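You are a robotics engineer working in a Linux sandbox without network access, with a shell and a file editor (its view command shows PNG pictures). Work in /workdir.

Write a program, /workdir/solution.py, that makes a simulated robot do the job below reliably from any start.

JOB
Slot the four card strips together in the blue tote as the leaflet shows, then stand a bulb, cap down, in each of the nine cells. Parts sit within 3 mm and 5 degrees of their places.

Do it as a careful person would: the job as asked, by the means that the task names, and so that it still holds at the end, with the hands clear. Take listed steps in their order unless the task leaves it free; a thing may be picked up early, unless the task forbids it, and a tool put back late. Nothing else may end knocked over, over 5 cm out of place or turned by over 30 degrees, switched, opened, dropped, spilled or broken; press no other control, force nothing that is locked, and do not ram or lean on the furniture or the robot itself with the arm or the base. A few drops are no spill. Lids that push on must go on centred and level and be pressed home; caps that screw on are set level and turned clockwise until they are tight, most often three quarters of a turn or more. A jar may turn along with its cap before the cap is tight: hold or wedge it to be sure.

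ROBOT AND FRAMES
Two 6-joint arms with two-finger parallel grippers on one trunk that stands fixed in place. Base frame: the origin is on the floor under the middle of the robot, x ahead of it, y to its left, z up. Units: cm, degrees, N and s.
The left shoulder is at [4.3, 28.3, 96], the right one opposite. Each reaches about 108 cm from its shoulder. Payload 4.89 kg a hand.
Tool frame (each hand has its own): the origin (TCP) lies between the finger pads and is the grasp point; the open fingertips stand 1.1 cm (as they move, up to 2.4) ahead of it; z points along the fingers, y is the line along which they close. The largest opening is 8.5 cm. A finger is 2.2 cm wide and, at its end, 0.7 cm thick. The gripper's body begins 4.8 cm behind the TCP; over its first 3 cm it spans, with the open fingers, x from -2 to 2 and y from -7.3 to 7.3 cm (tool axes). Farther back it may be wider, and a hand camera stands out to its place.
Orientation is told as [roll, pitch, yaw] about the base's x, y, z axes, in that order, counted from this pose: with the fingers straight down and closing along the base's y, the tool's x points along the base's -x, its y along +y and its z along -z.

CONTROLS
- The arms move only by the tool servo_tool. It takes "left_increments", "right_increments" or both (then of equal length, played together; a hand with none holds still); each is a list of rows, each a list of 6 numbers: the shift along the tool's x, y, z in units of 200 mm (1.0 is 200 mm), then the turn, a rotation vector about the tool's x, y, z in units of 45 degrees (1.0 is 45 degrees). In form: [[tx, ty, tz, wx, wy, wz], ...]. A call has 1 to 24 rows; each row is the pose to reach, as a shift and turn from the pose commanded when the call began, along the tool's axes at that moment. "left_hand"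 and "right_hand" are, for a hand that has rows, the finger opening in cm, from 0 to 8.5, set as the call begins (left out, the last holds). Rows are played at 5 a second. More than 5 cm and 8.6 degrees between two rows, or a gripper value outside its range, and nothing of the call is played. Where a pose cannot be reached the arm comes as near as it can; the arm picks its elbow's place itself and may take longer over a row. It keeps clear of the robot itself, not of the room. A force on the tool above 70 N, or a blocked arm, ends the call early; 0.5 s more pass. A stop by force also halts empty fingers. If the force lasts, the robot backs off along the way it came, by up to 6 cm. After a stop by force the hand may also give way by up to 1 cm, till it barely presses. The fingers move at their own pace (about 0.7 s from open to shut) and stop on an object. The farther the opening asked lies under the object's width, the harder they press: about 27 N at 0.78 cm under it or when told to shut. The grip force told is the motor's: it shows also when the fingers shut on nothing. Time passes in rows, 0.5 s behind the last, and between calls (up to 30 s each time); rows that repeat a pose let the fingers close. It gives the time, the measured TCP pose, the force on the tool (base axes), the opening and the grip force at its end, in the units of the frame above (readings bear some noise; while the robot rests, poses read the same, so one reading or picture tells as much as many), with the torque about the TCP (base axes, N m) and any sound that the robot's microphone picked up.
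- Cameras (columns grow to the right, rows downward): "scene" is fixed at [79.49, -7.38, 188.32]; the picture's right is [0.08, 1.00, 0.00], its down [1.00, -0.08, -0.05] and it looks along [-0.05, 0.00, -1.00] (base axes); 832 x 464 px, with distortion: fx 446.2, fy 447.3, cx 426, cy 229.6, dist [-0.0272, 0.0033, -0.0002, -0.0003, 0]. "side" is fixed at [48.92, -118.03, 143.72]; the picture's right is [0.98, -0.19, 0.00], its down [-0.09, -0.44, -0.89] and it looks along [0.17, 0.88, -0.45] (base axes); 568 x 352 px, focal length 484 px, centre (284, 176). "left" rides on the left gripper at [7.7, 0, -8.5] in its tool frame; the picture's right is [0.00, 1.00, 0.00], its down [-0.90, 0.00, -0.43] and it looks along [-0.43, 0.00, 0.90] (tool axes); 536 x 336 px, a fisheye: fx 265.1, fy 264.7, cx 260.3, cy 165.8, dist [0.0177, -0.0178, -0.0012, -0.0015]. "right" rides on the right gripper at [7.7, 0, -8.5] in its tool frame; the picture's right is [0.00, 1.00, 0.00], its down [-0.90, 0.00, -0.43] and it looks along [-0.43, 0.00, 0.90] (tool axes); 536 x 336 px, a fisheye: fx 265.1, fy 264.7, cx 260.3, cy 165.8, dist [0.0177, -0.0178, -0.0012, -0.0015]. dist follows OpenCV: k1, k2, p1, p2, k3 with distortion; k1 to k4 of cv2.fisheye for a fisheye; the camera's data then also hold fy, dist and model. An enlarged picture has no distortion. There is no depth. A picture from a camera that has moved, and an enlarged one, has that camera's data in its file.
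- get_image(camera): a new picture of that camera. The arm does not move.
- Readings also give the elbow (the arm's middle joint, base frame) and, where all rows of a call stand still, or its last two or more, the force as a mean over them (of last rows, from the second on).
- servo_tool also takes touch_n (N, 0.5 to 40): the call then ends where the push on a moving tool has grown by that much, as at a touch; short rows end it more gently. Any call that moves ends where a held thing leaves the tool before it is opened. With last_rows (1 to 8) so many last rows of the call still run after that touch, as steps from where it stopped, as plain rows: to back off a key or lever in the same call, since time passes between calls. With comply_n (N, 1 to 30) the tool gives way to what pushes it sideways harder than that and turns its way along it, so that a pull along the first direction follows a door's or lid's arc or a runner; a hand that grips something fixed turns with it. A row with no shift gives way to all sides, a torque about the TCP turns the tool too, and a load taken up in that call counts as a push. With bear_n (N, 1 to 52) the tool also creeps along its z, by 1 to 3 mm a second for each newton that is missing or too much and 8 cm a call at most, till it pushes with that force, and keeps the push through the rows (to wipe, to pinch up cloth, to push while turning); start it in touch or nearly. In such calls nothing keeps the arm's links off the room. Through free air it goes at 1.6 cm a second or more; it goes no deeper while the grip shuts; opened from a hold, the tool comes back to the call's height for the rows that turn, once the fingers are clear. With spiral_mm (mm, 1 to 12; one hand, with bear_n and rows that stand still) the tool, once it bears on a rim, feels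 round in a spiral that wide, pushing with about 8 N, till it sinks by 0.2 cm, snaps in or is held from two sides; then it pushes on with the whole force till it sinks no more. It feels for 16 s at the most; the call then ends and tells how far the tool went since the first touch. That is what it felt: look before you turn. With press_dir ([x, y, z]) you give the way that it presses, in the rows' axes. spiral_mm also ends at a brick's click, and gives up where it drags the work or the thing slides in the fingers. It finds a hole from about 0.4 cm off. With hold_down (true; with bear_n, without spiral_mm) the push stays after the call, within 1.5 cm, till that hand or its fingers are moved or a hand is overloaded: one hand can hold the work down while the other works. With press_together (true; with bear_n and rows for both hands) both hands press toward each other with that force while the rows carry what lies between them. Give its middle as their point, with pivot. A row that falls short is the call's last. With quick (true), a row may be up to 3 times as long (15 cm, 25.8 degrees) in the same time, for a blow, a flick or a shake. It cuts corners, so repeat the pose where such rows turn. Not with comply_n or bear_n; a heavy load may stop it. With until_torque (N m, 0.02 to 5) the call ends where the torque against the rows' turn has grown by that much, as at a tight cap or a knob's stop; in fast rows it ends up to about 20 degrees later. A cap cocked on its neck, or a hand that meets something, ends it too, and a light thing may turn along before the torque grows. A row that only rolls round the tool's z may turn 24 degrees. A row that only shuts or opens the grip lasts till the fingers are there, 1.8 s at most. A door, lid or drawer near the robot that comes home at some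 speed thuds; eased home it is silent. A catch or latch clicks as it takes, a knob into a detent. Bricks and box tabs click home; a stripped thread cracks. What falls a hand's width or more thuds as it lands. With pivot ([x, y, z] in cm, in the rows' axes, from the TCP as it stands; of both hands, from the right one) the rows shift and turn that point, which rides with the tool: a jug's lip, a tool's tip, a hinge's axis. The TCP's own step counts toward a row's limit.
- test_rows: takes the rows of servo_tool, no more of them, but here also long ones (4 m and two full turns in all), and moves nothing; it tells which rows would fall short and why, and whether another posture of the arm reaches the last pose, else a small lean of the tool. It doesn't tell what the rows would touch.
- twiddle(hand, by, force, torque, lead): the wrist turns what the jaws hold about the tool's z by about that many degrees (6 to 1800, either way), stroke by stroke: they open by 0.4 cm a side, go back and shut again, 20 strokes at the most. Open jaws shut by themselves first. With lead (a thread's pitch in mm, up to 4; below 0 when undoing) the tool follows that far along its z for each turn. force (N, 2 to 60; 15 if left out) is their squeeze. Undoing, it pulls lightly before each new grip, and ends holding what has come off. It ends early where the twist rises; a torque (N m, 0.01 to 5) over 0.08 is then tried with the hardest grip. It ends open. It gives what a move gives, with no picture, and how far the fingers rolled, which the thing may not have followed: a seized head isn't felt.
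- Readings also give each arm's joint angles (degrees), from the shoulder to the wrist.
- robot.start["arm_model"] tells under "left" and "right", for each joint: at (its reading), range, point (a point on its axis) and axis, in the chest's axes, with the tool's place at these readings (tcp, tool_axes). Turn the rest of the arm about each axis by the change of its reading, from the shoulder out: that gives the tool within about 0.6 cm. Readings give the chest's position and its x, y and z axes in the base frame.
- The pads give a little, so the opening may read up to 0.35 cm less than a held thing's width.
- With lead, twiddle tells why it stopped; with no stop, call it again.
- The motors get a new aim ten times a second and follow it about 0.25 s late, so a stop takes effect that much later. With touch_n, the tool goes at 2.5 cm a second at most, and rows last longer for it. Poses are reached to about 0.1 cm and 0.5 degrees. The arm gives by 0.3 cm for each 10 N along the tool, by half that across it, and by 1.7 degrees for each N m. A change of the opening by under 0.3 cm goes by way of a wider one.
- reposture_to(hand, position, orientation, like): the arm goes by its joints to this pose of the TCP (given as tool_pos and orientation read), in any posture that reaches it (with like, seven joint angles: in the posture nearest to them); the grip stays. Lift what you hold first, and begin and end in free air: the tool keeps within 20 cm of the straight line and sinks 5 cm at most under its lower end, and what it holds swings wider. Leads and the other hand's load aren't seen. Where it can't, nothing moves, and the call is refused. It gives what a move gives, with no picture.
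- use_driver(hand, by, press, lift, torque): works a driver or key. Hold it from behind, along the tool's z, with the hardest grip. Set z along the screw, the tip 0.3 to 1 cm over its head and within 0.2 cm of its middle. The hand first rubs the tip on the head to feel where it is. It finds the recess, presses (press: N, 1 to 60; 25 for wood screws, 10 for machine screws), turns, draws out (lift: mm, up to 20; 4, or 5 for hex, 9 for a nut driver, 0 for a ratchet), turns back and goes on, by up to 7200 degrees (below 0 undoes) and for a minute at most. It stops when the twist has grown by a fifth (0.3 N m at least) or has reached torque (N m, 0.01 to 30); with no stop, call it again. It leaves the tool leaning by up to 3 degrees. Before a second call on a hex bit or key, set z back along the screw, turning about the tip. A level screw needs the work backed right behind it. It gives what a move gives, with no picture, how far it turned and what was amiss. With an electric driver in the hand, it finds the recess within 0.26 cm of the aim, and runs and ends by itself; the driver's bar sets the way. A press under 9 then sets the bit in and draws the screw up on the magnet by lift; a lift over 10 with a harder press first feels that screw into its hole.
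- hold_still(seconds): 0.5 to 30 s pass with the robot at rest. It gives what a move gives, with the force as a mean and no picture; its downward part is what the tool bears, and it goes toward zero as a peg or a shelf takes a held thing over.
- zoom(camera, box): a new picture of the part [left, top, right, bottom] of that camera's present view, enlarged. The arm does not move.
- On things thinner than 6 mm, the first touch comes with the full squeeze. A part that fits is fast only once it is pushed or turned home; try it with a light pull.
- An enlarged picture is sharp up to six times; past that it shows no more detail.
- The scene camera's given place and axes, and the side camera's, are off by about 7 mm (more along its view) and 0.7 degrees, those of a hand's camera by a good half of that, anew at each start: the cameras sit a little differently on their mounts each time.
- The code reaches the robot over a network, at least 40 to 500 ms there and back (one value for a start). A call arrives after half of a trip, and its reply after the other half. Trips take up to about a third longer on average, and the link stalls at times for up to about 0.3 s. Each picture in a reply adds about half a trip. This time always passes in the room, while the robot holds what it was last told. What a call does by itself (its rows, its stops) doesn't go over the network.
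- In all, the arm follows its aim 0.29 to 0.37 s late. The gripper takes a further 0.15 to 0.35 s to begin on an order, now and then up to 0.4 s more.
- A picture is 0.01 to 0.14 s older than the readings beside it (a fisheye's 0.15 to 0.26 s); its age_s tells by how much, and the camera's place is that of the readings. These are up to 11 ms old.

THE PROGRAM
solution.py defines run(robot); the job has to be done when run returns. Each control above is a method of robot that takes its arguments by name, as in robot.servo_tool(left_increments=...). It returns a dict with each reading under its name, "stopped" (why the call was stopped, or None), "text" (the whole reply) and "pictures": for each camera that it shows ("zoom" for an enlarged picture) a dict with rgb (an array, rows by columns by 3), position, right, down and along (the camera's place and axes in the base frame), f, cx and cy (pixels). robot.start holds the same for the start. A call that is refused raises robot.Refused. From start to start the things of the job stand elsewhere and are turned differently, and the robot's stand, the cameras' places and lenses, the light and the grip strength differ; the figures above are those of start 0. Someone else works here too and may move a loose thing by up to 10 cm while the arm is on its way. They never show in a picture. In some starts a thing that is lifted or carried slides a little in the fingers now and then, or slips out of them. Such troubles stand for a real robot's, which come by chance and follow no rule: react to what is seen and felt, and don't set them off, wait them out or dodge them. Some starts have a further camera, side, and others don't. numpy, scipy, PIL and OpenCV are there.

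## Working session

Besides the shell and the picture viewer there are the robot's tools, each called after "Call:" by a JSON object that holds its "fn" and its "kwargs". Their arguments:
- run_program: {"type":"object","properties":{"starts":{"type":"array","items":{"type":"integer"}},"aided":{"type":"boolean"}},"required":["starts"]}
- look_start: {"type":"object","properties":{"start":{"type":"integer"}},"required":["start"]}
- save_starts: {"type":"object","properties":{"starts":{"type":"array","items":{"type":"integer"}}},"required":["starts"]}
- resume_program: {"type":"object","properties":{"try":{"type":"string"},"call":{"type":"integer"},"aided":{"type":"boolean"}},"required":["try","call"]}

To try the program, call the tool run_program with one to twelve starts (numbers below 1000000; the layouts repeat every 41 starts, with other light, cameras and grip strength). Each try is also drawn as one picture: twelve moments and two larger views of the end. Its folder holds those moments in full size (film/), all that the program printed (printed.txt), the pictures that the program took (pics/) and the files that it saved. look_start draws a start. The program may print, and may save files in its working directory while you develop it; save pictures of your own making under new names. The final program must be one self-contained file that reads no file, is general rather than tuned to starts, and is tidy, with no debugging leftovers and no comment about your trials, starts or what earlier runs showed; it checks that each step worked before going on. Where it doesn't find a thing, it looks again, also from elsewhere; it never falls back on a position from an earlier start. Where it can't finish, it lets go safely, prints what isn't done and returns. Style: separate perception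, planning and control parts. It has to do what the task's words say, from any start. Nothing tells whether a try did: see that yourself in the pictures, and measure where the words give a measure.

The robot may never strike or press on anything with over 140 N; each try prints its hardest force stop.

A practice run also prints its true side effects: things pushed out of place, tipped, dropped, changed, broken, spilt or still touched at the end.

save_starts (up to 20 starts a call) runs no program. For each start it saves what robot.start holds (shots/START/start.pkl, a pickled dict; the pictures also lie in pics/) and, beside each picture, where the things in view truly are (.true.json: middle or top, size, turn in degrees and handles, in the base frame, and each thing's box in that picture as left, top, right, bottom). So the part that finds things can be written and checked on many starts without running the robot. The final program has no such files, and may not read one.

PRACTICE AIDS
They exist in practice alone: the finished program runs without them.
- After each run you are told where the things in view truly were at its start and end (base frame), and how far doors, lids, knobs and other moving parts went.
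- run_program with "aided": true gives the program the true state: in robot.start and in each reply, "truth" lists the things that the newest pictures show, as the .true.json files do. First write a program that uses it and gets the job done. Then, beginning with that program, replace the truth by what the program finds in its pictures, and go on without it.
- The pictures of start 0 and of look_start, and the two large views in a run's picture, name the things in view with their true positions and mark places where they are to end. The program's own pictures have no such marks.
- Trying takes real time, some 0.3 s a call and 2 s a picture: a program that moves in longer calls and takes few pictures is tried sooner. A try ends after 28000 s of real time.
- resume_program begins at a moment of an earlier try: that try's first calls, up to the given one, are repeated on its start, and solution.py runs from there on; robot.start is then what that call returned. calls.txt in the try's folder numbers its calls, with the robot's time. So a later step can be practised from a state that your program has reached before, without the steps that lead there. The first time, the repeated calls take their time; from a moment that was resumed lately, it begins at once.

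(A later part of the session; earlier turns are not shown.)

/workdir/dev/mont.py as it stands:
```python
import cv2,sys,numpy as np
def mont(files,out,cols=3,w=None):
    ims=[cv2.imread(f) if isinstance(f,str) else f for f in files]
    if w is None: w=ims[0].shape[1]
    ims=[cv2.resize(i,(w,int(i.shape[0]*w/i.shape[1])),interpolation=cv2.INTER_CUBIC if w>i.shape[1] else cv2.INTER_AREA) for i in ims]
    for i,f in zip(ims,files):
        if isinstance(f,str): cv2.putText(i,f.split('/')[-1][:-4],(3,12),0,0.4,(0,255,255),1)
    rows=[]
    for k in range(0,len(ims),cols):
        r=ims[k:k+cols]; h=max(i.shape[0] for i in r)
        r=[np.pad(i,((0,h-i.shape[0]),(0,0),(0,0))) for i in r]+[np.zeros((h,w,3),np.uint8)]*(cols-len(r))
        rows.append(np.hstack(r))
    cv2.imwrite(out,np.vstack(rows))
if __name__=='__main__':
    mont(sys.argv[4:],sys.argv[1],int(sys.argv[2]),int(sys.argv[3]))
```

```bash
cd /workdir; sed -n '78,135p' src/h_survey.py; sed -n 1,32p src/i_handling.py; cat src/f_plans.py
```

```text
        for key in Tote.GROOVES:
            if key not in world.grooves and is_home(Strip(key[0], world.tote.groove(key)), tote_views, world.solids()):
                world.grooves.add(key)
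        if not world.open_grooves():
            return
        holder_views = self.search_holder(scene)
        for colour in list(world.missing_strips().elements()):
            self.search_stray(colour, scene, holder_views)

    def search_holder(self, scene):
        """Find the holder and the strips that stand in it. Returns the close pictures of it."""
        world = self.world
        rough = find_holder([scene]) or world.holder or find_holder(self.sweep())
        if rough is None:
            return []
        views = self.views_of(place(rough.pose) + 4 * Z, 30, 4, 45)
        if world.holder is None or not still_there(world.holder, views, world.contents()):
            world.holder, world.strips = align_holder(find_holder(views) or rough, views), []
        world.strips += find_racked_strips(views + [scene], world)
        return views

    def search_stray(self, colour, scene, holder_views):
        """Look for a strip at the holder, wherever its colour shows, and at the tote."""
        world = self.world
        places = [(place(world.holder.pose), holder_views)] if world.holder else []
        places += [(middle, []) for middle in stray_patches(colour, scene, world) + [place(world.tote.pose)]]
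        best, most = [], 0.55
        for middle, views in places:
            if most < 0.78:
                views = views or self.views_of(middle + 2 * Z, 32, 3, 40)
                strip, sureness = find_stray_strip(colour, middle, views + [scene], world)
                if sureness > most:
                    best, most = [strip], sureness
        world.strips += best

    def locate_bulbs(self, scene, tote_views):
        world = self.world
        views = [scene]
        middle = place((world.carrier or world.tote).pose) + 3 * Z
        views += self.views_of(middle, 48, 2, 55)
        if world.carrier:
            fit(world.carrier, views, flat(1, 3), (0.5, 0.3, 0.2))
        world.sort_bulbs(find_bulbs(views + tote_views[-2:], world))
        if len(world.bulbs) + len(world.cells) < len(Tote.CELLS):
            views += self.sweep()
            world.sort_bulbs(find_bulbs(views + tote_views[-2:], world))

    def look_closer(self, bulb):
        """Find the bulbs around one of them anew, from near by."""
        middle = place(bulb.pose)
        views = self.views_of(middle, 24, 2, 45)
        found = find_bulbs(views, self.world, middle[:2] - 9, middle[:2] + 9)
        near = [one for one in found if gap(one.pose, bulb.pose) < 3]
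        if not near:
            raise Setback('a bulb is not where it seemed to be')
        bulb.pose, bulb.sure = near[0].pose, True


# ======================================================================================
# Control: taking and putting
# ======================================================================================

class Handler:
    """Takes things and puts them, and checks each step."""

    def __init__(self, rig):
        self.rig, self.world = rig, rig.world

    def take(self, take):
        rig, world, arm, thing = self.rig, self.world, self.rig.arms[take.hand], take.thing
        arm.grip(take.pinch.opening)
        rig.travel(arm, backed(thing.pose @ take.grasp, BACK_OFF))
        if rig.heard_fall() or not still_there(thing, [rig.look(arm.hand)], world.solids(thing)):
            world.remove(thing)
            raise Setback('the thing to be taken is no longer in its place')
        rig.make_way(arm, (thing.pose @ take.grasp)[None])
        world.remove(thing)
        self.close_in(arm, take)
        arm.move(raised(arm.hand, arm.aim, place(arm.aim)[2] + freeing_lift(thing, world.solids())), step=1.0)

    @staticmethod
    def close_in(arm, take):
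        """Come up to a thing along the fingers, and seize it."""
        tool = take.thing.pose @ take.grasp
        arm.move(backed(tool, 5))
        if arm.move(tool, step=0.5, rest=1, touch=4 if take.pinch.slack else 10):
            if gap(arm.pose, tool) > take.pinch.slack:
                raise Setback('the fingers met something on their way')
            arm.move(backed(arm.aim, 0.25), rest=1)
        arm.seize(take.thing, take.pinch)
# ======================================================================================
# Planning: the world, and how to take things and put them
# ======================================================================================

class World:
    """What is known of the things on the table."""

    def __init__(self):
        self.tote = self.carrier = self.holder = self.leaflet = None
        self.strips, self.bulbs = [], []
        self.grooves, self.cells = set(), set()
        self.table = self.spots = np.zeros((0, 3))
        self.surveyed = False

    def leaflet_solids(self):
        return self.leaflet.solids() if self.leaflet else Solids()

    def all_strips(self):
        return self.strips + [Strip(key[0], self.tote.groove(key)) for key in sorted(self.grooves)]

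    def all_bulbs(self):
        return self.bulbs + [Bulb(self.tote.seat(cell)) for cell in sorted(self.cells)]

    def contents(self, without=None, bulbs=True):
        """The solids of the strips and bulbs, loose or home."""
        things = self.all_strips() + (self.all_bulbs() if bulbs else [])
        return sum((thing.solids() for thing in things if thing is not without), Solids())

    def things(self, without=None, bulbs=True):
        stands = filter(None, (self.tote, self.carrier, self.holder, self.leaflet))
        return sum((thing.solids() for thing in stands), self.contents(without, bulbs))

    def solids(self, without=None, bulbs=True):
        """The table and all that is on it."""
        return self.things(without, bulbs) + Solids([box([42, -150, 60], [200, 150, TABLE])])

    def less(self, strip):
        """The world as it will be once a strip is taken away."""
        other = copy.copy(self)
        other.strips = [one for one in self.strips if one is not strip]
        return other

    def lookalikes(self, colour):
        """The solids of the known things that may look like a strip of this colour."""
        things = [strip for strip in self.all_strips() if strip.colour == colour] + [self.holder, self.leaflet]
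        return sum((thing.solids() for thing in things + self.all_bulbs() if thing), Solids())

    def from_edge(self, points):
        """How far within the table's edges points lie, up to 9 cm."""
        return 9 - spatial.cKDTree(self.spots[:, :2]).query(points[..., :2])[0]

    def missing_strips(self):
        """How many strips of each colour are neither home nor found."""
        return (collections.Counter(key[0] for key in Tote.GROOVES if key not in self.grooves)
                - collections.Counter(strip.colour for strip in self.strips))

    def move_tote(self, found):
        """Take over a new pose of the tote, whose two ends look alike."""
        if self.tote and found.pose[:3, 0] @ self.tote.pose[:3, 0] < 0:
            found.pose = found.pose @ turn(Z, 180)
        self.tote = found

    def remove(self, thing):
        (self.strips if isinstance(thing, Strip) else self.bulbs).remove(thing)

    def add_bulb(self, bulb):
        """Note a bulb as filling a cell, or as loose."""
        for cell in Tote.CELLS:
            if gap(bulb.pose, self.tote.seat(cell)) < 0.45 and bulb.lean() < 4.5:
                self.cells.add(cell)
                return
        self.bulbs.append(bulb)

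    def sort_bulbs(self, bulbs):
        self.bulbs, self.cells = [], set()
        for bulb in bulbs:
            self.add_bulb(bulb)

    def left_to_do(self):
        counts = ((len(Tote.GROOVES) - len(self.grooves), 'strips to slot in'),
                  (len(Tote.CELLS) - len(self.cells), 'cells to fill'))
        return ' and '.join(f'{count} {what}' for count, what in counts if count)

    def obstacles(self, without=None):
        """Until all things are found, a layer as high as any of them covers the table."""
        layer = [] if self.surveyed else [box([42, -150, TABLE], [200, 150, TABLE + 9.5])]
        return self.solids(without) + Solids(layer)

    def open_grooves(self):
        """The grooves whose turn it is: the white strips go in before the brown ones."""
        left = [key for key in Tote.GROOVES if key not in self.grooves]
        return [key for key in left if key[0] == left[0][0]]

    def open_cells(self):
        """The empty cells, the farthest first, so that a leaning hand passes over empty ones."""
        return sorted((cell for cell in Tote.CELLS if cell not in self.cells),
                      key=lambda cell: -np.linalg.norm(place(self.tote.seat(cell)) - shoulder('right')))

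    def free_sockets(self, hand):
        """The carrier's empty sockets, the nearest first."""
        seats = {cell: place(self.carrier.seat(cell)) for cell in Tray.CELLS if self.carrier}
        return sorted((cell for cell, seat in seats.items()
                       if all(bulb.solids().distance(seat - np.outer([0, 4], Z)).min() > 3.5 for bulb in self.bulbs)),
                      key=lambda cell: np.linalg.norm(seats[cell] - shoulder(hand)))

    def free_spots(self, hand, near, without=None):
        """Clear places on the table within easy reach, the nearest first."""
        reach = np.linalg.norm((self.spots - shoulder(hand))[:, :2], axis=1)
        clear = np.min([self.things(without).distance(self.spots + Z * z) for z in (1, 6)], axis=0)
        cost = np.linalg.norm(self.spots - near, axis=1) / 10 - 1.5 * clear + np.abs(reach - 70) / 8
        good = np.flatnonzero((clear > 7) & (reach > 50) & (reach < 86))
        return self.spots[good][best_apart(shift(self.spots[good]), -cost[good], 5, 9.0)]


Pinch = collections.namedtuple('Pinch', 'opening span slack')  # slack: how much sooner the tips may meet a support
Take = collections.namedtuple('Take', 'hand thing grasp pinch')
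Put = collections.namedtuple('Put', 'tray key poses')
Nudge = collections.namedtuple('Nudge', 'hand tool way bears')

FACES, EDGES = Pinch(3.0, Strip.THICK, 0.0), Pinch(7.4, Strip.HEIGHT, 0.9)
GLOBE, TIGHT_GLOBE = Pinch(6.5, 2 * Bulb.RADIUS, 0.0), Pinch(5.7, 2 * Bulb.RADIUS, 0.0)
STRIP_RELEASE, BULB_RELEASE = 1.8, 5.25
BACK_OFF = 8.0


def held(thing, tool):
    """A thing in the frame of the tool that holds it, where the pads have centred and squared it."""
    pose = inverse(tool) @ thing.pose
    if isinstance(thing, Bulb):
        x = unit(np.cross(Y, pose[:3, 2]))
        return thing.at(frame(np.c_[x, np.cross(pose[:3, 2], x), pose[:3, 2]], place(pose)))
    across = pose[:3, np.argmax(np.abs(pose[1, :3]))]
    across = across * np.sign(across[1])
    pose = shift(Z) @ turn(unit(np.cross(across, Y)), angle(across, Y)) @ shift(-Z) @ pose
    return thing.at(frame(pose[:3, :3], place(pose) * [1, 0, 1]))


def freeing_lift(thing, solids):
    """How far a thing has to be lifted to be clear of what it stood in."""
    lifts, balls = np.arange(3.0, 8.5), thing.balls()
    gaps = (solids.distance(apply(shift(np.outer(lifts, Z)) @ thing.pose, balls[:, :3])) - balls[:, 3]).min(1)
    return lifts[np.argmax(gaps > 0.4)]


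def take_room(hand, tools, pinch, solids, lift):
    """The least room for open fingers that come up to each pose along their axis, shut, and then lift."""
    steps = np.stack([backed(tools, distance) for distance in (pinch.slack, 1.5, 3.5, BACK_OFF)])
    gaps = room(hand, steps, hand_balls(pinch.opening), solids)
    gaps[-1] -= 1.0
    shutting = np.vstack([finger_balls(opening) for opening in (pinch.span, (pinch.span + pinch.opening) / 2)])
    gaps[0] = np.minimum(gaps[0], room(hand, steps[0], shutting, solids) + 0.2)
    return np.where(reachable(hand, tools) & reachable(hand, lifted(tools, lift), 0.2), gaps.min(0), -9.0)


def put_room(hand, tools, opening, solids, rise):
    """The least room for fingers that come straight down to each pose, open, and draw back."""
    steps = np.stack([tools, lifted(tools, 1.2), lifted(tools, 3), lifted(tools, rise), backed(tools, 1.2), backed(tools, 4)])
    return room(hand, steps, hand_balls(opening), solids).min(0)


def plan_set_down(hand, load, start, world):
    """Poses of the tool in which its load just meets a clear place of the table, the best first."""
    balls, turns = rider_balls(0, load)[-len(load.balls()):], tool_turns((0, 20, 40))
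    drop = (apply(turns, balls[:, :3])[..., 2] - balls[:, 3]).min(1)
    poses = np.array([shift(spot - np.outer(drop, Z)) @ turns for spot in world.free_spots(hand, place(start))]).reshape(-1, 4, 4)
    poses = poses[reachable(hand, poses) & (room(hand, lifted(poses, 1.5), rider_balls(WIDE_OPEN, load), world.solids()) > 1)]
    return poses[np.argsort(place(poses)[:, 2] + angle(poses[:, :3, 2], -Z) / 20 + 0.3 * effort(hand, start, poses))]


# ---- strips

def face_grasps(leans, offsets=(0.0,), depth=3.35, rolls=(0,)):
    """Tool poses in a strip's frame that pinch its faces, with the fingertips so deep below its top edge."""
    return np.array([shift([offset, 0, (Strip.HEIGHT - depth) / 2]) @ turn(X, roll) @ turn(Y, lean) @ turn(Z, yaw)
                     for offset, roll, lean, yaw in itertools.product(offsets, rolls, leans, (0, 180))]
                    ) @ backed(DOWN, fingertip(0) - depth / 2)


def edge_grasps(leans, offsets):
    """Tool poses in a strip's frame that reach just past one of its faces and span its width."""
    return np.array([shift(offset * X) @ turn(X, side) @ turn(Y, lean) @ turn(Z, yaw)
                     for offset, side, lean, yaw in itertools.product(offsets, (90, -90), leans, (0, 180))]
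                    ) @ backed(DOWN, fingertip(EDGES.opening) - 0.6)


def slides_freely(strip, way, solids):
    """Whether a strip can be shifted this way without running into anything."""
    shares = np.linspace(0, 1, int(np.linalg.norm(way) / 0.2) + 2)
    gaps = solids.distance(apply(shift(np.outer(shares, way)) @ strip.pose, strip.grid(0.4, inset=0.7)), 0.5)
    return np.sum(np.any(gaps[1:] < -0.05, axis=0) & (gaps[0] > 0.25)) < 3


def insertion(strip, groove, end):
    """The poses by which a strip enters its grooves, from hovering to home.

    It has hardly any play along its length. So one corner goes in first, well short of its wall,
    and is then laid against the wall, which leaves all the play to the other corner."""
    corner = np.array([end * strip.half[0], 0, -strip.half[2]])
    rim = Tote.HEIGHT - Tote.FLOOR
    steps = [(-0.25, rim + 4.0, 5), (-0.25, rim - 1.2, 5), (0.13, rim - 1.2, 5), (0.22, rim - 1.2, 0),
             (0.04, rim - 1.5, 0), (0.04, 0, 0)]
    return np.array([groove @ shift(corner + [end * out, 0, up]) @ turn(Y, end * pitch) @ shift(-corner)
                     for out, up, pitch in steps])


def plan_strip_put(hand, load, start, world):
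    """The best way into an open groove for a held strip, and its cost; or None."""
    puts = [Put(world.tote, key, insertion(load, world.tote.groove(key) @ turn(Z, flip), end))
            for key in world.open_grooves() if key[0] == load.colour for flip in (0, 180) for end in (-1, 1)]
    if not puts:
        return None
    tools = np.array([put.poses for put in puts]) @ inverse(load.pose)
    gaps = room(hand, np.concatenate([tools, backed(tools[:, -1:], 4)], axis=1), hand_balls(STRIP_RELEASE), world.solids())
    reach = np.array([np.linalg.norm(place(put.poses[-1]) - shoulder(hand)) for put in puts])
    costs = (0.1 * effort(hand, start, tools[:, 0]) - 0.1 * reach + angle(-tools[:, -1, :3, 2], Z) / 25
             + np.maximum(2 - joints(hand, tools)[1].min(1), 0))
    costs[gaps.min(1) < 0.25] = np.inf
    return (puts[np.argmin(costs)], costs.min()) if np.isfinite(costs.min()) else None


def plan_strip_take(strips, starts, world):
    """The best way to take one of the strips such that the same hand can put it in; or None."""
    free, options = [strip for strip in strips if slides_freely(strip, 7 * Z, world.solids(strip))], []
    for leans, offsets in (((0, 10, -10), (0,)), ((20, -20, 30, -30, 40, -40), (0,)), ((0, 15, -15, 30, -30), (-1.5, 1.5, -7, 7))):
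        grasps = np.concatenate([face_grasps(leans, offsets, depth) for depth in (4.0, 3.35)])
        for strip, hand in itertools.product(free, HANDS):
            tools = strip.pose @ grasps
            gaps = take_room(hand, tools, FACES, world.solids(strip), 6.0)
            for k in np.flatnonzero(gaps > 0.25):
                put = plan_strip_put(hand, strip.at(inverse(grasps[k])), tools[k], world.less(strip))
                if put:
                    cost = put[1] + 0.1 * effort(hand, starts[hand], tools[k]) + 0.02 * gap(strip.pose, world.tote.pose)
                    cost += np.maximum(2 - joints(hand, tools[k])[1], 0) - 0.03 * SIDE[hand] * place(strip.pose)[1]
                    options.append((cost + place(grasps[k])[2], Take(hand, strip, grasps[k], FACES)))
        if options:
            return min(options, key=lambda option: option[0])[1]
    return None


def plan_hand_over(giver, load, span, starts, world):
    """The pose in which a hand holds a strip out, and a grasp by which the other can put it in; or None."""
    taker, solids = opposite(giver), world.solids()
    grasps = face_grasps((0, 15, -15, 30, -30), (0, 1.5, -1.5, 7, -7))
    fingers, own = hand_balls(FACES.opening), Solids(balls=hand_balls(min(span + 2, WIDE_OPEN)))
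    apart = (own.distance(apply(load.pose @ grasps, fingers[:, :3])) - fingers[:, 3]).min(1)
    puts = [plan_strip_put(taker, load.at(inverse(grasp)), starts[taker], world) if clear > 1.2 else None
            for grasp, clear in zip(grasps, apart)]
    usable = [k for k, put in enumerate(puts) if put]
    if not usable:
        return None
    grasps, grasp_costs = grasps[usable], np.array([puts[k][1] for k in usable]) - 0.5 * np.minimum(apart[usable], 4)
    spots = table_grid(8.0, TABLE + 19, (56, -16), (89, 25))
    offers = (shift(spots)[:, None] @ tool_turns((15, 30, 45, 60, 75), 24)).reshape(-1, 4, 4)
    offers = offers[reachable(giver, offers, 2) & reachable(giver, backed(offers, BACK_OFF))]
    tools = (offers @ load.pose)[:, None] @ grasps
    beneath = place(offers @ load.pose) * [1, 1, 0] + (TABLE + 5) * Z
    offer_costs = ((angle(offers[:, :3, 2], -Z) / 40) ** 2 + 0.1 * effort(giver, starts[giver], offers)
                   - 0.15 * world.things().distance(beneath, 13.0) - 0.6 * np.minimum(world.from_edge(beneath), 7.5))
    costs = offer_costs[:, None] + grasp_costs + (angle(tools[..., :3, 2], -Z) / 40) ** 2
    costs[~reachable(taker, tools, 2)] = np.inf
    for k, j in zip(*np.unravel_index(np.argsort(costs, axis=None)[:3000:5], costs.shape)):
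        riders = rider_balls(span, load)
        if np.isfinite(costs[k, j]) and room(giver, offers[k], riders, solids) > 3:
            others = Solids(balls=body_balls(giver, np.stack([offers[k], backed(offers[k], 6)]), hand_balls(span)))
            if take_room(taker, tools[k, j], FACES, solids + others, 0.0) > 1.2:
                return offers[k], grasps[j]
    return None


def rescues(strip, world, least_room):
    """All the ways to get hold of a strip that lies or leans anyhow, the firmest and roomiest first."""
    if not slides_freely(strip, 7 * Z, world.solids(strip)):
        return []
    leans, offsets = (0, 20, -20, 40, -40), (0, 1.5, -1.5, 7, -7, 9.5, -9.5)
    kinds = [(FACES, turn(X, over) @ face_grasps(leans, offsets, depth, (roll,)), over / 120 + abs(roll) / 25 + 3 / depth)
             for over in (0, 180) for depth in (3.35, 2.0, 1.1) for roll in (0, 25, -25)]
    kinds += [(EDGES, edge_grasps((lean,), (6.5, -6.5, 8.5, -8.5, 10, -10, 0)), 2.5 + abs(lean) / 12) for lean in (0, 15, -15, 30, -30)]
    options = []
    for (pinch, grasps, cost), hand in itertools.product(kinds, HANDS):
        grasps = grasps[(strip.pose @ grasps)[:, 2, 2] < -0.2]
        tools = strip.pose @ grasps
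        gaps = take_room(hand, tools, pinch, world.solids(strip), 6.0)
        costs = cost - np.minimum(gaps, 1.0) + (angle(tools[:, :3, 2], -Z) / 50) ** 2 + np.abs(place(grasps)[:, 0]) / 12
        options += [(costs[k], Take(hand, strip, grasps[k], pinch)) for k in np.flatnonzero(gaps > least_room)]
    return [take for _, take in sorted(options, key=lambda option: option[0])]


def plan_strip_rescue(strip, starts, world):
    """The best way to take a stray strip such that it can be put in, at once or by the other hand; or None."""
    rest = world.less(strip)
    for take in rescues(strip, world, 0.25)[:12]:
        tool = strip.pose @ take.grasp
        load = held(strip, tool)
        if plan_strip_put(take.hand, load, tool, rest) or plan_hand_over(take.hand, load, take.pinch.span, {**starts, take.hand: tool}, rest):
            return take
    return None


def nudge_points(strip, way):
    """Where fingertips come down to shift a strip this way, and whether they bear on what is there:
    behind its rear edge, or else on its face if it lies flat."""
    points = apply(strip.pose, strip.grid(0.4))
    offsets = points - place(strip.pose)
    rear = points[np.argmin(offsets @ way + 0.3 * np.abs(offsets @ np.cross(Z, way)) + 99 * (np.abs(offsets @ np.cross(Z, way)) > 1))]
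    behind = rear - 1.7 * way
    spots = [(behind - depth * Z, False) for depth in (1.2, 0.6) if behind[2] - depth > TABLE + 0.4]
    spots += [(behind * [1, 1, 0] + TABLE * Z, True)] if behind[2] < TABLE + 1.2 else []
    return spots + ([(place(strip.pose), True)] if abs(strip.pose[2, 1]) > 0.96 else [])


def plan_stroke(strip, way, distance, world):
    """How the shut fingertips shift a strip this far in a direction; or None."""
    solids, turns = world.solids(strip), tool_turns((0, 15, 30)) @ backed(np.eye(4), fingertip(0))
    options = []
    for (spot, bears), hand in itertools.product(nudge_points(strip, way), HANDS):
        on_face = np.array_equal(spot, place(strip.pose))
        stroke = (distance + (0 if on_face else 0.8)) * way
        tools = lifted(shift(spot) @ turns, 0.7 * bears)
        coming = np.stack([lifted(tools, rise) for rise in (0, 2, 4, BACK_OFF)])
        going = shift(np.outer(np.linspace(0, 1, 10), stroke))[:, None] @ tools
        gaps = np.minimum(room(hand, coming, hand_balls(0), solids if on_face else world.solids()).min(0),
                          room(hand, going, hand_balls(0), solids).min(0))
        costs = (4 * on_face + angle(tools[:, :3, 2], -Z) / 12 - 2 * np.minimum(gaps, 1)
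                 - 2 * np.abs(tools[:, :3, 0] @ way))
        options += [(costs[k], Nudge(hand, tools[k], stroke, bears)) for k in np.flatnonzero(gaps > 0.25)]
    return min(options, key=lambda option: option[0])[1] if options else None


def plan_nudge(strip, world, earlier):
    """How to shift a strip to where it can be taken, or else to where it has more room; or None.

    What was tried earlier at this place is left out."""
    rest = world.less(strip)
    tried = [way for middle, way in earlier if np.linalg.norm(middle - place(strip.pose)) < 1.0]
    ways = [way for way in apply(turn(Z, heading(strip.pose)), circle(8))
            if all(angle(way, other) > 20 for other in tried)]

    def moved(way, distance):
        return strip.at(shift(distance * way) @ strip.pose)

    def clearance(one):
        return rest.things().distance(apply(one.pose, one.grid(2.0)), 6.0).mean()

    moves = [(way, distance) for distance in (3.0, 5.0, 7.5, 11.0, 15.0) for way in ways
             if world.from_edge(place(strip.pose) + distance * way) > 5
             and slides_freely(strip, distance * way, rest.solids())]
    moves.sort(key=lambda move: move[1] + 3 * abs(np.sin(np.radians(2 * angle(move[0], strip.pose[:3, 0])))))
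    freeing = (move for move in moves if rescues(moved(*move), rest, 0.3))
    roomier = sorted((move for move in moves if clearance(moved(*move)) > clearance(strip) + 0.2),
                     key=lambda move: -clearance(moved(*move)))
    return next(filter(None, (plan_stroke(strip, *move, world) for move in itertools.chain(freeing, roomier))), None)


# ---- bulbs

BULB_LEANS = {'cell': (0, 10, 20, 30, 38), 'stand': (0, 15, 30, 40, 48, 54, 59, 64, 70), 'lay': (80, 65, 95, 50, 110, 125)}


def globe_grasp(lean):
    """The tool's pose in a bulb's frame; it leans about the line along which the fingers close."""
    return backed(turn(Y, lean) @ DOWN, 1.25)


def bulb_targets(kind, hand, near, world, without):
    """For each place of this kind: its tray, its cell, and the poses that a bulb may have there."""
    if kind == 'cell':
        yaws = np.add.outer([0, 90, 180, 270], [33, 38, 43, 47, 52, 57]).ravel()
        return [(world.tote, cell, world.tote.seat(cell) @ turn(Z, yaws)) for cell in world.open_cells()]
    spots, yaws = world.free_spots(hand, near, without), turn(Z, np.arange(0, 360, 15))
    if kind == 'stand':
        return ([(world.carrier, cell, world.carrier.seat(cell) @ yaws) for cell in world.free_sockets(hand)]
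                + [(None, None, shift(spot + Z * Bulb.FOOT) @ yaws) for spot in spots])
    targets = []
    for spot in spots:
        outward = np.degrees(np.arctan2(*(spot - shoulder(hand))[1::-1])) - 12 * SIDE[hand]
        lying = turn(Z, outward + np.array([-20, 0, 20]))[:, None] @ turn(Y, -78) @ turn(Z, np.array([0, 180]))
        targets.append((None, None, shift(spot + Z * Bulb.RADIUS) @ lying.reshape(-1, 4, 4)))
    return targets


def plan_bulb_put(kind, hand, load, start, world, without=None, first=False):
    """The best way to put a held bulb in a cell, or to stand or lay it elsewhere; or None."""
    solids, in_cell = world.solids(without), kind == 'cell'
    for tray, cell, poses in bulb_targets(kind, hand, place(start), world, without)[:1 if first else None]:
        tools, rise = poses @ inverse(load.pose), 9.0 if in_cell else 5.5
        gaps = put_room(hand, tools, BULB_RELEASE if in_cell else GLOBE.opening, solids, rise)
        costs = 0.1 * effort(hand, start, tools) - 6 * np.minimum(gaps, 0.3 if in_cell else 1.5)
        costs += np.maximum(1.5 - joints(hand, lifted(tools, rise))[1], 0)
        costs[gaps < (0.0 if in_cell else 0.8)] = np.inf
        if np.isfinite(costs.min()):
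            best = poses[np.argmin(costs)]
            return Put(tray, cell, np.stack([lifted(best, rise), best]))
    return None


def plan_bulb_take(bulb, kind, starts, world, least_room, first=False):
    """The best way to take a bulb such that the same hand can put it in a place of this kind; or None."""
    solids, yaws = world.solids(bulb), turn(Z, np.arange(0, 360, 10))
    hands = sorted(HANDS, key=lambda hand: np.linalg.norm(place(bulb.pose) - shoulder(hand)) + 12 * SIDE[hand])
    for size, hand in itertools.product(BULB_LEANS[kind], hands):
        options = []
        for lean, pinch in itertools.product({size, -size}, (GLOBE, TIGHT_GLOBE)):
            grasps = yaws @ globe_grasp(lean)
            tools = bulb.pose @ grasps
            gaps = take_room(hand, tools, pinch, solids, 3.0)
            costs = 0.1 * effort(hand, starts[hand], tools) - np.minimum(gaps, 1.5) + 2 * np.abs(tools[:, 2, 1]) - pinch.opening
            costs[gaps < least_room] = np.inf
            if np.isfinite(costs.min()):
                options.append((costs.min(), Take(hand, bulb, grasps[np.argmin(costs)], pinch)))
        for _, take in sorted(options, key=lambda option: option[0]):
            tool = bulb.pose @ take.grasp
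            if plan_bulb_put(kind, hand, held(bulb, tool), tool, world, bulb, first):
                return take
    return None


def plan_next_bulb(starts, world):
    """How to take the next bulb: lying and far ones first, and straight to a cell where that can be done."""
    bulbs = sorted(world.bulbs, key=lambda bulb: -bulb.lean() - np.linalg.norm(place(bulb.pose) - shoulder('right')))
    ways = (('cell', True), ('cell', False), ('stand', False), ('lay', False))
    for least_room, (kind, first), bulb in itertools.product((0.6, 0.2, -0.1), ways, bulbs):
        take = plan_bulb_take(bulb, kind, starts, world, least_room, first)
        if take:
            return take
    return None
```

```bash
cd /workdir; sed -n '/^ *338 /,$p' runs/015_start20/log.txt | cut -c1-230 | head -90; cat dev/lib.py dev/rec.py
```

```text
338  857.7 closer Bulb [ 72.51 -14.5   77.19] yaw -175.6 tilt 87.9 err [ 0.17 -0.16  0.52] true yaw -65.0 tilt 72
338  857.7 TAKE right Bulb [ 72.51 -14.5   77.19] yaw -175.6 tilt 87.9 err [ 0.17 -0.16  0.52] true yaw -65.0 tilt 72 [0.59 1.02 0.43] tool tilt 34 lean 70 open 6.5
341  869.4    fit still_there Globe 0.88 [ 0.08 -0.13  0.03  0.    0.    0.  ]
341  869.4   there True Bulb [ 72.59 -14.63  77.22] yaw -175.6 tilt 87.9 err [ 0.24 -0.29  0.55] true yaw -65.0 tilt 72
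343  874.7    follow right free left [-0.05 -0.02 -0.03] F [-0.3  0.9 -0.6]
344  876.5   seized 4.84
349  887.8    fit refit_held_bulb Bulb 0.59 [ 0.01  0.01 -0.    0.01  1.24  0.  ]
349  887.8    fit refit_held_bulb Bulb 0.77 [ 0.01  0.   -0.02 -0.22  1.82 -0.  ]
349  887.8    fit refit_held_bulb Bulb 0.79 [ 0.01  0.01 -0.02 -0.14 11.11  0.  ]
349  887.8    fit refit_held_bulb Bulb 0.77 [ 0.02  0.   -0.01 -0.28 -5.11  0.  ]
349  887.8    fit refit_held_bulb Bulb 0.48 [ 0.03  0.02 -0.01  0.02  3.45 -0.  ]
349  887.8    fit refit_held_bulb Bulb 0.66 [ 0.02  0.02  0.02  0.05 -3.44  0.  ]
349  887.8    fit refit_held_bulb Bulb 0.49 [ 0.02  0.01  0.   -0.02 -3.23  0.  ]
349  887.8    fit refit_held_bulb Bulb 0.60 [ 0.01  0.02  0.03 -0.02 -6.04  0.  ]
349  887.8    fit refit_held_bulb Bulb 0.49 [ 0.02  0.02 -0.    0.15 -0.87 -0.  ]
349  887.8    fit refit_held_bulb Bulb 0.59 [ 0.01  0.02  0.04  0.   -4.25 -0.  ]
349  887.8    fit refit_held_bulb Bulb 0.52 [ 0.02  0.03 -0.    0.44  0.55  0.01]
349  887.8    fit refit_held_bulb Bulb 0.48 [-0.    0.02  0.03  0.27  2.08 -0.  ]
349  887.8    fit refit_held_bulb Bulb 0.51 [ 0.01  0.01 -0.    0.02  8.17  0.  ]
349  887.8   held 0.79 [-0.02  0.14  0.14 -0.14  6.13 -0.  ] Bulb [72.97 -7.74 89.93] yaw -125.9 tilt 6.1 err [ 0.3  -0.37 -0.13] true yaw -89.0 tilt 17
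349  887.8    fit check_load Tote 0.94 [ 0.03  0.07 -0.   -0.   -0.   -0.02]
349  887.8   check Tote (-1, 1) off [-0.01  0.16  0.18 -0.01  6.11  0.24] tray moved [-0.07  0.04 -0.  ]
354  901.6    fit refit_held_bulb Bulb 0.77 [ 0.01 -0.   -0.   -0.09  0.51  0.  ]
354  901.6    fit refit_held_bulb Bulb 0.75 [ 0.01 -0.    0.   -0.13 -4.38 -0.  ]
354  901.6    fit refit_held_bulb Bulb 0.76 [ 0.01 -0.   -0.   -0.09  5.46  0.  ]
354  901.6    fit refit_held_bulb Bulb 0.70 [ 0.03 -0.    0.03 -0.03 -4.48 -0.  ]
354  901.6    fit refit_held_bulb Bulb 0.63 [ 0.01 -0.    0.   -0.03  3.8  -0.  ]
354  901.6    fit refit_held_bulb Bulb 0.63 [ 0.02 -0.01  0.03 -0.02 -7.55 -0.  ]
354  901.6    fit refit_held_bulb Bulb 0.59 [ 0.   -0.01  0.01 -0.04  4.81 -0.01]
354  901.6    fit refit_held_bulb Bulb 0.61 [ 0.02 -0.    0.06  0.11  4.7   0.  ]
354  901.6    fit refit_held_bulb Bulb 0.53 [ 0.02  0.01  0.02  0.27  0.58 -0.  ]
354  901.6    fit refit_held_bulb Bulb 0.58 [ 0.01 -0.01  0.05 -0.03 -1.44 -0.  ]
354  901.6    fit refit_held_bulb Bulb 0.48 [ 0.02  0.    0.   -0.06  4.37 -0.  ]
354  901.6    fit refit_held_bulb Bulb 0.60 [-0.01 -0.01  0.08 -0.05 -4.47 -0.  ]
354  901.6    fit refit_held_bulb Bulb 0.54 [ 0.02  0.01 -0.    0.27  5.5  -0.01]
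354  901.6   held 0.80 [-0.01 -0.01  0.01 -0.08  0.56  0.  ] Bulb [72.8  -7.63 89.75] yaw -130.9 tilt 0.9 err [ 0.31 -0.41 -0.12] true yaw -95.0 tilt 14
354  901.6    fit check_load Tote 0.82 [-0.05 -0.02 -0.   -0.   -0.   -0.09]
354  901.6   check Tote (-1, 1) off [-0.02 -0.07 -0.   -0.06  0.87  0.33] tray moved [ 0.   -0.04 -0.  ]
356  909.0    follow right free left [-0.06 -0.06  0.01] F [0.  0.1 0.2]
357  911.1    follow right touched left [-0.04  0.04 -2.72] F [0.9 0.3 0.1]
359  914.6    follow right touched left [-0.02 -0.02 -2.7 ] F [ 0.6 -1.  -0.9]
361  917.9    follow right touched left [ 0.01 -0.02 -2.74] F [ 0.5 -0.9  1. ]
363  921.4    follow right touched left [ 0.05 -0.01 -2.77] F [-0.2  0.3  1. ]
365  924.8    follow right touched left [-0.01 -0.05 -2.7 ] F [ 0.7 -0.5  0.4]
370  932.1    fit refit_held_bulb Bulb 0.67 [ 0.   -0.    0.   -0.15 -0.86 -0.  ]
370  932.1    fit refit_held_bulb Bulb 0.73 [ -0.01  -0.    -0.02  -0.12 -14.84   0.01]
370  932.1    fit refit_held_bulb Bulb 0.74 [-0.01 -0.   -0.01 -0.15 -5.16  0.  ]
370  932.1    fit refit_held_bulb Bulb 0.67 [  0.    -0.     0.    -0.26 -11.07  -0.01]
370  932.1    fit refit_held_bulb Bulb 0.77 [-0.02 -0.   -0.01 -0.27  1.04 -0.  ]
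370  932.1    fit refit_held_bulb Bulb 0.63 [ 0.   -0.01  0.   -0.22 -6.07  0.  ]
370  932.1    fit refit_held_bulb Bulb 0.68 [-0.04 -0.01 -0.01 -0.4   3.85  0.  ]
370  932.1    fit refit_held_bulb Bulb 0.62 [ 0.   -0.    0.01  0.07  0.86 -0.  ]
370  932.1    fit refit_held_bulb Bulb 0.59 [-0.03 -0.01  0.    0.27  6.2   0.01]
370  932.1    fit refit_held_bulb Bulb 0.65 [ 0.   -0.01  0.01 -0.16 -2.94  0.  ]
370  932.1    fit refit_held_bulb Bulb 0.57 [-0.03  0.    0.01  0.78 11.71  0.01]
370  932.1    fit refit_held_bulb Bulb 0.55 [ 0.   -0.   -0.    0.18 -1.66 -0.  ]
370  932.1    fit refit_held_bulb Bulb 0.59 [-0.03 -0.01  0.02 -0.13 -4.47  0.01]
370  932.1   held 0.77 [  0.05  -0.     0.01  -0.27 -10.96  -0.03] Bulb [72.76 -7.83 89.77] yaw -136.1 tilt 11.1 err [-0.03 -0.78 -0.07] true yaw -100.0 tilt 14
370  932.1    fit check_load Tote 0.88 [-0.   -0.11 -0.   -0.   -0.   -0.  ]
370  932.1   check Tote (-1, 1) off [  0.23  -0.04   0.02  -0.51 -11.09  -0.02] tray moved [ 0.11 -0.01 -0.  ]
374  942.8    fit refit_held_bulb Bulb 0.59 [ 0.01 -0.    0.01  0.08  0.23 -0.  ]
374  942.8    fit refit_held_bulb Bulb 0.77 [-0.03 -0.01 -0.02 -0.15  7.37  0.  ]
374  942.8    fit refit_held_bulb Bulb 0.56 [ 0.01 -0.    0.01  0.12  4.45 -0.  ]
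374  942.8    fit refit_held_bulb Bulb 0.79 [-0.01 -0.01 -0.02 -0.21  0.68 -0.  ]
374  942.8    fit refit_held_bulb Bulb 0.57 [ 0.01 -0.01  0.01 -0.04  1.33 -0.  ]
374  942.8    fit refit_held_bulb Bulb 0.77 [-0.01 -0.01 -0.02 -0.26 -9.12 -0.  ]
374  942.8    fit refit_held_bulb Bulb 0.55 [-0.03 -0.    0.    0.68  2.36  0.01]
374  942.8    fit refit_held_bulb Bulb 0.58 [ 0.04 -0.01  0.1   0.01 -0.35 -0.  ]
374  942.8    fit refit_held_bulb Bulb 0.50 [-0.04 -0.01  0.01  0.26 12.29 -0.04]
374  942.8    fit refit_held_bulb Bulb 0.62 [ 0.01 -0.01  0.06 -0.14 -2.11 -0.  ]
374  942.8    fit refit_held_bulb Bulb 0.47 [-0.04 -0.01  0.02 -0.13  1.38 -0.  ]
374  942.8    fit refit_held_bulb Bulb 0.61 [-0.03 -0.01  0.11 -0.02 -4.63 -0.  ]
374  942.8    fit refit_held_bulb Bulb 0.57 [-0.03 -0.01  0.03 -0.08  0.86 -0.  ]
374  942.8   held 0.79 [ 0.   -0.03 -0.05 -0.21 12.67  0.02] Bulb [ 74.5  -38.65  86.17] yaw -105.0 tilt 12.7 err [ 0.4  -0.23 -0.15] true yaw -67.0 tilt 20
374  942.8    fit check_load Carrier 0.78 [-0.06  0.   -0.   -0.    0.    0.14]
374  942.8   check Carrier (-1, -1) off [-0.    0.01 -0.28 -0.34 12.68  0.22] tray moved [-0.04 -0.02 -0.  ]
380  961.0    fit refit_held_bulb Bulb 0.71 [-0.01  0.   -0.01 -0.17 -0.26 -0.  ]
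380  961.0    fit refit_held_bulb Bulb 0.71 [-0.    0.   -0.01 -0.18 -5.22 -0.  ]
380  961.0    fit refit_held_bulb Bulb 0.73 [-0.01  0.01 -0.01 -0.13  4.6  -0.  ]
380  961.0    fit refit_held_bulb Bulb 0.64 [ 0.04 -0.    0.08  0.03 -1.55 -0.  ]
380  961.0    fit refit_held_bulb Bulb 0.54 [-0.    0.   -0.01  0.04 -1.13 -0.  ]
380  961.0    fit refit_held_bulb Bulb 0.65 [ 0.02 -0.    0.06 -0.02 -4.94  0.  ]
380  961.0    fit refit_held_bulb Bulb 0.62 [-0.01 -0.   -0.   -0.44  3.24  0.01]
380  961.0    fit refit_held_bulb Bulb 0.64 [ 0.01 -0.01  0.11  0.09  4.68 -0.  ]
380  961.0    fit refit_held_bulb Bulb 0.57 [ 0.02  0.01  0.03  0.1  -0.67 -0.  ]
380  961.0    fit refit_held_bulb Bulb 0.57 [-0.02 -0.01  0.11  0.03 -0.11  0.  ]
380  961.0    fit refit_held_bulb Bulb 0.54 [ 0.03  0.02  0.06 -0.15  1.27  0.  ]
380  961.0    fit refit_held_bulb Bulb 0.54 [-0.07 -0.    0.13  0.13 -1.32 -0.  ]
380  961.0    fit refit_held_bulb Bulb 0.56 [ 0.01 -0.    0.02 -0.23  4.9  -0.01]
380  961.0   held 0.74 [-0.02  0.05 -0.09 -0.19 -0.29 -0.  ] Bulb [72.91 -7.82 89.57] yaw -131.2 tilt 0.5 err [ 0.29 -0.42 -0.2 ] true yaw -95.0 tilt 12
"""Load the source parts into one namespace, plus helpers for looking at data."""
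import glob,pickle,json,sys,time
for _f in sorted(glob.glob('/workdir/src/*.py')): exec(compile(open(_f).read(),_f,'exec'))
sys.path.insert(0,'/workdir/dev'); sys.path.insert(0,'/workdir')
from mont import mont
np.set_printoptions(precision=2,suppress=True,linewidth=170)
def start(s): return pickle.load(open(f'/workdir/shots/{s}/start.pkl','rb'))
def truth(s):
    out=[]
    for f in glob.glob(f'/workdir/shots/{s}/pics/*.true.json'):
        for t in json.load(open(f))['things']:
            if not any(o['name']==t['name'] and o['centre']==t['centre'] for o in out): out.append(t)
    return out
def draw(view,things,k=2,blockers=None,crop=True,coarse=False,pad=25):
    im=cv2.resize((view.rgb[...,::-1]*255).clip(0,255).astype(np.uint8),None,fx=k,fy=k,interpolation=cv2.INTER_CUBIC); U=[]
    for t in things:
        if not hasattr(t,'outline'): continue
        p,n,c=visible_outline(t,view,blockers or Solids(),coarse)
        for u in (view.project(p)+.5)*k-.5: cv2.circle(im,tuple((u*8).round().astype(int)),8,(0,0,255),-1,cv2.LINE_AA,3); U.append(u)
    if crop and U:
        a=np.maximum(np.min(U,0)-pad*k,0).astype(int); b=(np.max(U,0)+pad*k).astype(int); im=im[a[1]:b[1],a[0]:b[0]].copy()
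    return im
def draw_balls(im,view,balls,k=1,col=(0,0,255)):
    for b in balls:
        u=(view.project(b[:3])+.5)*k-.5; r=b[3]/view.pixel(b[:3])*k
        if np.abs(u).max()<5000 and r<2000: cv2.circle(im,tuple(u.round().astype(int)),int(r),col,1,cv2.LINE_AA)
    return im
def bgr(view,k=1): return cv2.resize((view.rgb[...,::-1]*255).clip(0,255).astype(np.uint8),None,fx=k,fy=k,interpolation=cv2.INTER_CUBIC)
import os
def named(T,n): return [t for t in T if n in t['name']]
def calls(run): return pickle.load(open(f'/workdir/runs/{run}/calls.pkl','rb'))
def arms_of(reply):
    class R: start=reply
    return {h:Arm(R,h) for h in HANDS}
def views_of(run):
    """All pictures of a recorded run: (tag, camera, view, truth, call index), and the mounts."""
    log=calls(run); mounts={c:np.zeros(6) for c in log[0][2]['pictures']}; out=[]; last=log[0][2]
    for i,(n,k,r,tag) in enumerate(log):
        if 'left_tool_pos' in r: last=r
        if n in ('get_image','zoom'):
            c=k['camera']; v=View(r['pictures'][c if n=='get_image' else 'zoom'],mounts[c]); A=arms_of(last)
            v.blockers=A['left'].solids()+A['right'].solids(); v.tag,v.cam,v.truth,v.i,v.arms,v.zoomed=tag,c,r.get('truth'),i,A,n=='zoom'; out.append(v)
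    return out,mounts
RUNS=[f'008_start{s}' for s in (0,2,3,7,10,11,12,14)]
def calibrated(run):
    V,M=views_of(run); sc=[v for v in V if v.tag=='scene']; tv=[v for v in V if v.tag=='tote']
    tote=find_tote(sc)
    fit(tote,tv,flat(3,3),(2.5,1.5,1,.5),mounts=[M['left'],M['right']],mount_spread=[.3]*6)
    sup=fit(tote,tv,flat(1,1),(.4,.25,.15,.1),mounts=[M['left'],M['right']],mount_spread=[.4]*6)
    sup2=fit(tote,[v for v in V if v.tag in('scene','scene_bulbs')],np.zeros(6),(3,2,1,.5,.3,.2),mounts=[M['scene']],mount_spread=[.7,.7,1.2,.7,.7,.7])
    return V,M,tote,sup,sup2
def show(ims,cols=2,w=700):
    ims=[np.rot90(i).copy() if i.shape[0]>1.6*i.shape[1] else i for i in ims]; mont(ims,'/workdir/view/m.png',cols,w)
def unplain(p):
    if p is None: return None
    return Strip(p[1],p[2].copy(),*p[3:]) if p[0]=='Strip' else globals()[p[0]](p[2].copy())
def cases(run,kind):
    log=calls(run); C,_=pickle.load(open(f'/workdir/runs/{run}/cases.pkl','rb')); out=[]
    for k,i,t,tool,vs,b in C:
        if k!=kind: continue
        V=[]; T=[]
        for j,cam,m,bx,bl in vs:
            r=log[j][2]; v=View(r['pictures'].get('zoom') or r['pictures'][cam],m); v.blockers=Solids(bx,bl); v.i,v.cam=j,cam; V.append(v); T+=r.get('truth') or []
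        out.append((i,unplain(t),tool,V,Solids(*b),T))
    return out
def states(run): return pickle.load(open(f'/workdir/runs/{run}/cases.pkl','rb'))[1]
def world_of(st):
    w=World()
    for k,p in st['things'].items(): setattr(w,k,unplain(p))
    w.strips=[unplain(p) for p in st['strips']]; w.bulbs=[unplain(p) for p in st['bulbs']]; w.grooves,w.cells,w.spots,w.surveyed=set(st['grooves']),set(st['cells']),st['spots'],st['surveyed']; return w
def views_in(run,a,b):
    """Views of calls a..b with the mounts of the next snapshot."""
    log=calls(run); S=states(run); st=next((s for s in S if s['i']>=b),S[-1]); out=[]; last=log[0][2]
    for i,(n,k,r,tag) in enumerate(log[:b+1]):
        if 'left_tool_pos' in r: last=r
        if n in ('get_image','zoom') and i>=a:
            c=k['camera']; v=View(r['pictures'][c if n=='get_image' else 'zoom'],st['mounts'].get(c,np.zeros(6))); A=arms_of(last)
            v.blockers=A['left'].solids()+A['right'].solids(); v.cam,v.truth,v.i=c,r.get('truth'),i; out.append(v)
    return out,world_of(st)
def table_from(spots):
    g=table_grid(2.0,TABLE); return g[np.linalg.norm(g[:,None,:2]-spots[:,:2],axis=2).min(1,initial=99)<10.1]
_world_of=world_of
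def world_of(st):
    w=_world_of(st); w.table=table_from(w.spots); return w


# ---- development recorder ----
import pickle as _pk, time as _time, traceback as _tb
class Rec:
    def __init__(s, robot):
        s.r = robot; s.start = robot.start; s.Refused = robot.Refused; s.log = [('start', {}, dict(robot.start), '')]; s.tag = ''; s.truth = robot.start.get('truth'); s.t = 0
    def __getattr__(s, name):
        def call(**k):
            r = getattr(s.r, name)(**k); s.log.append((name, k, dict(r), s.tag)); s.t = r.get('t', s.t)
            if r.get('truth'): s.truth = r['truth']
            return r
        return call
    def now(s): return len(s.log) - 1, s.t
    def save(s): _pk.dump(s.log, open('calls.pkl', 'wb'))
np.set_printoptions(precision=2, suppress=True, linewidth=160)
```

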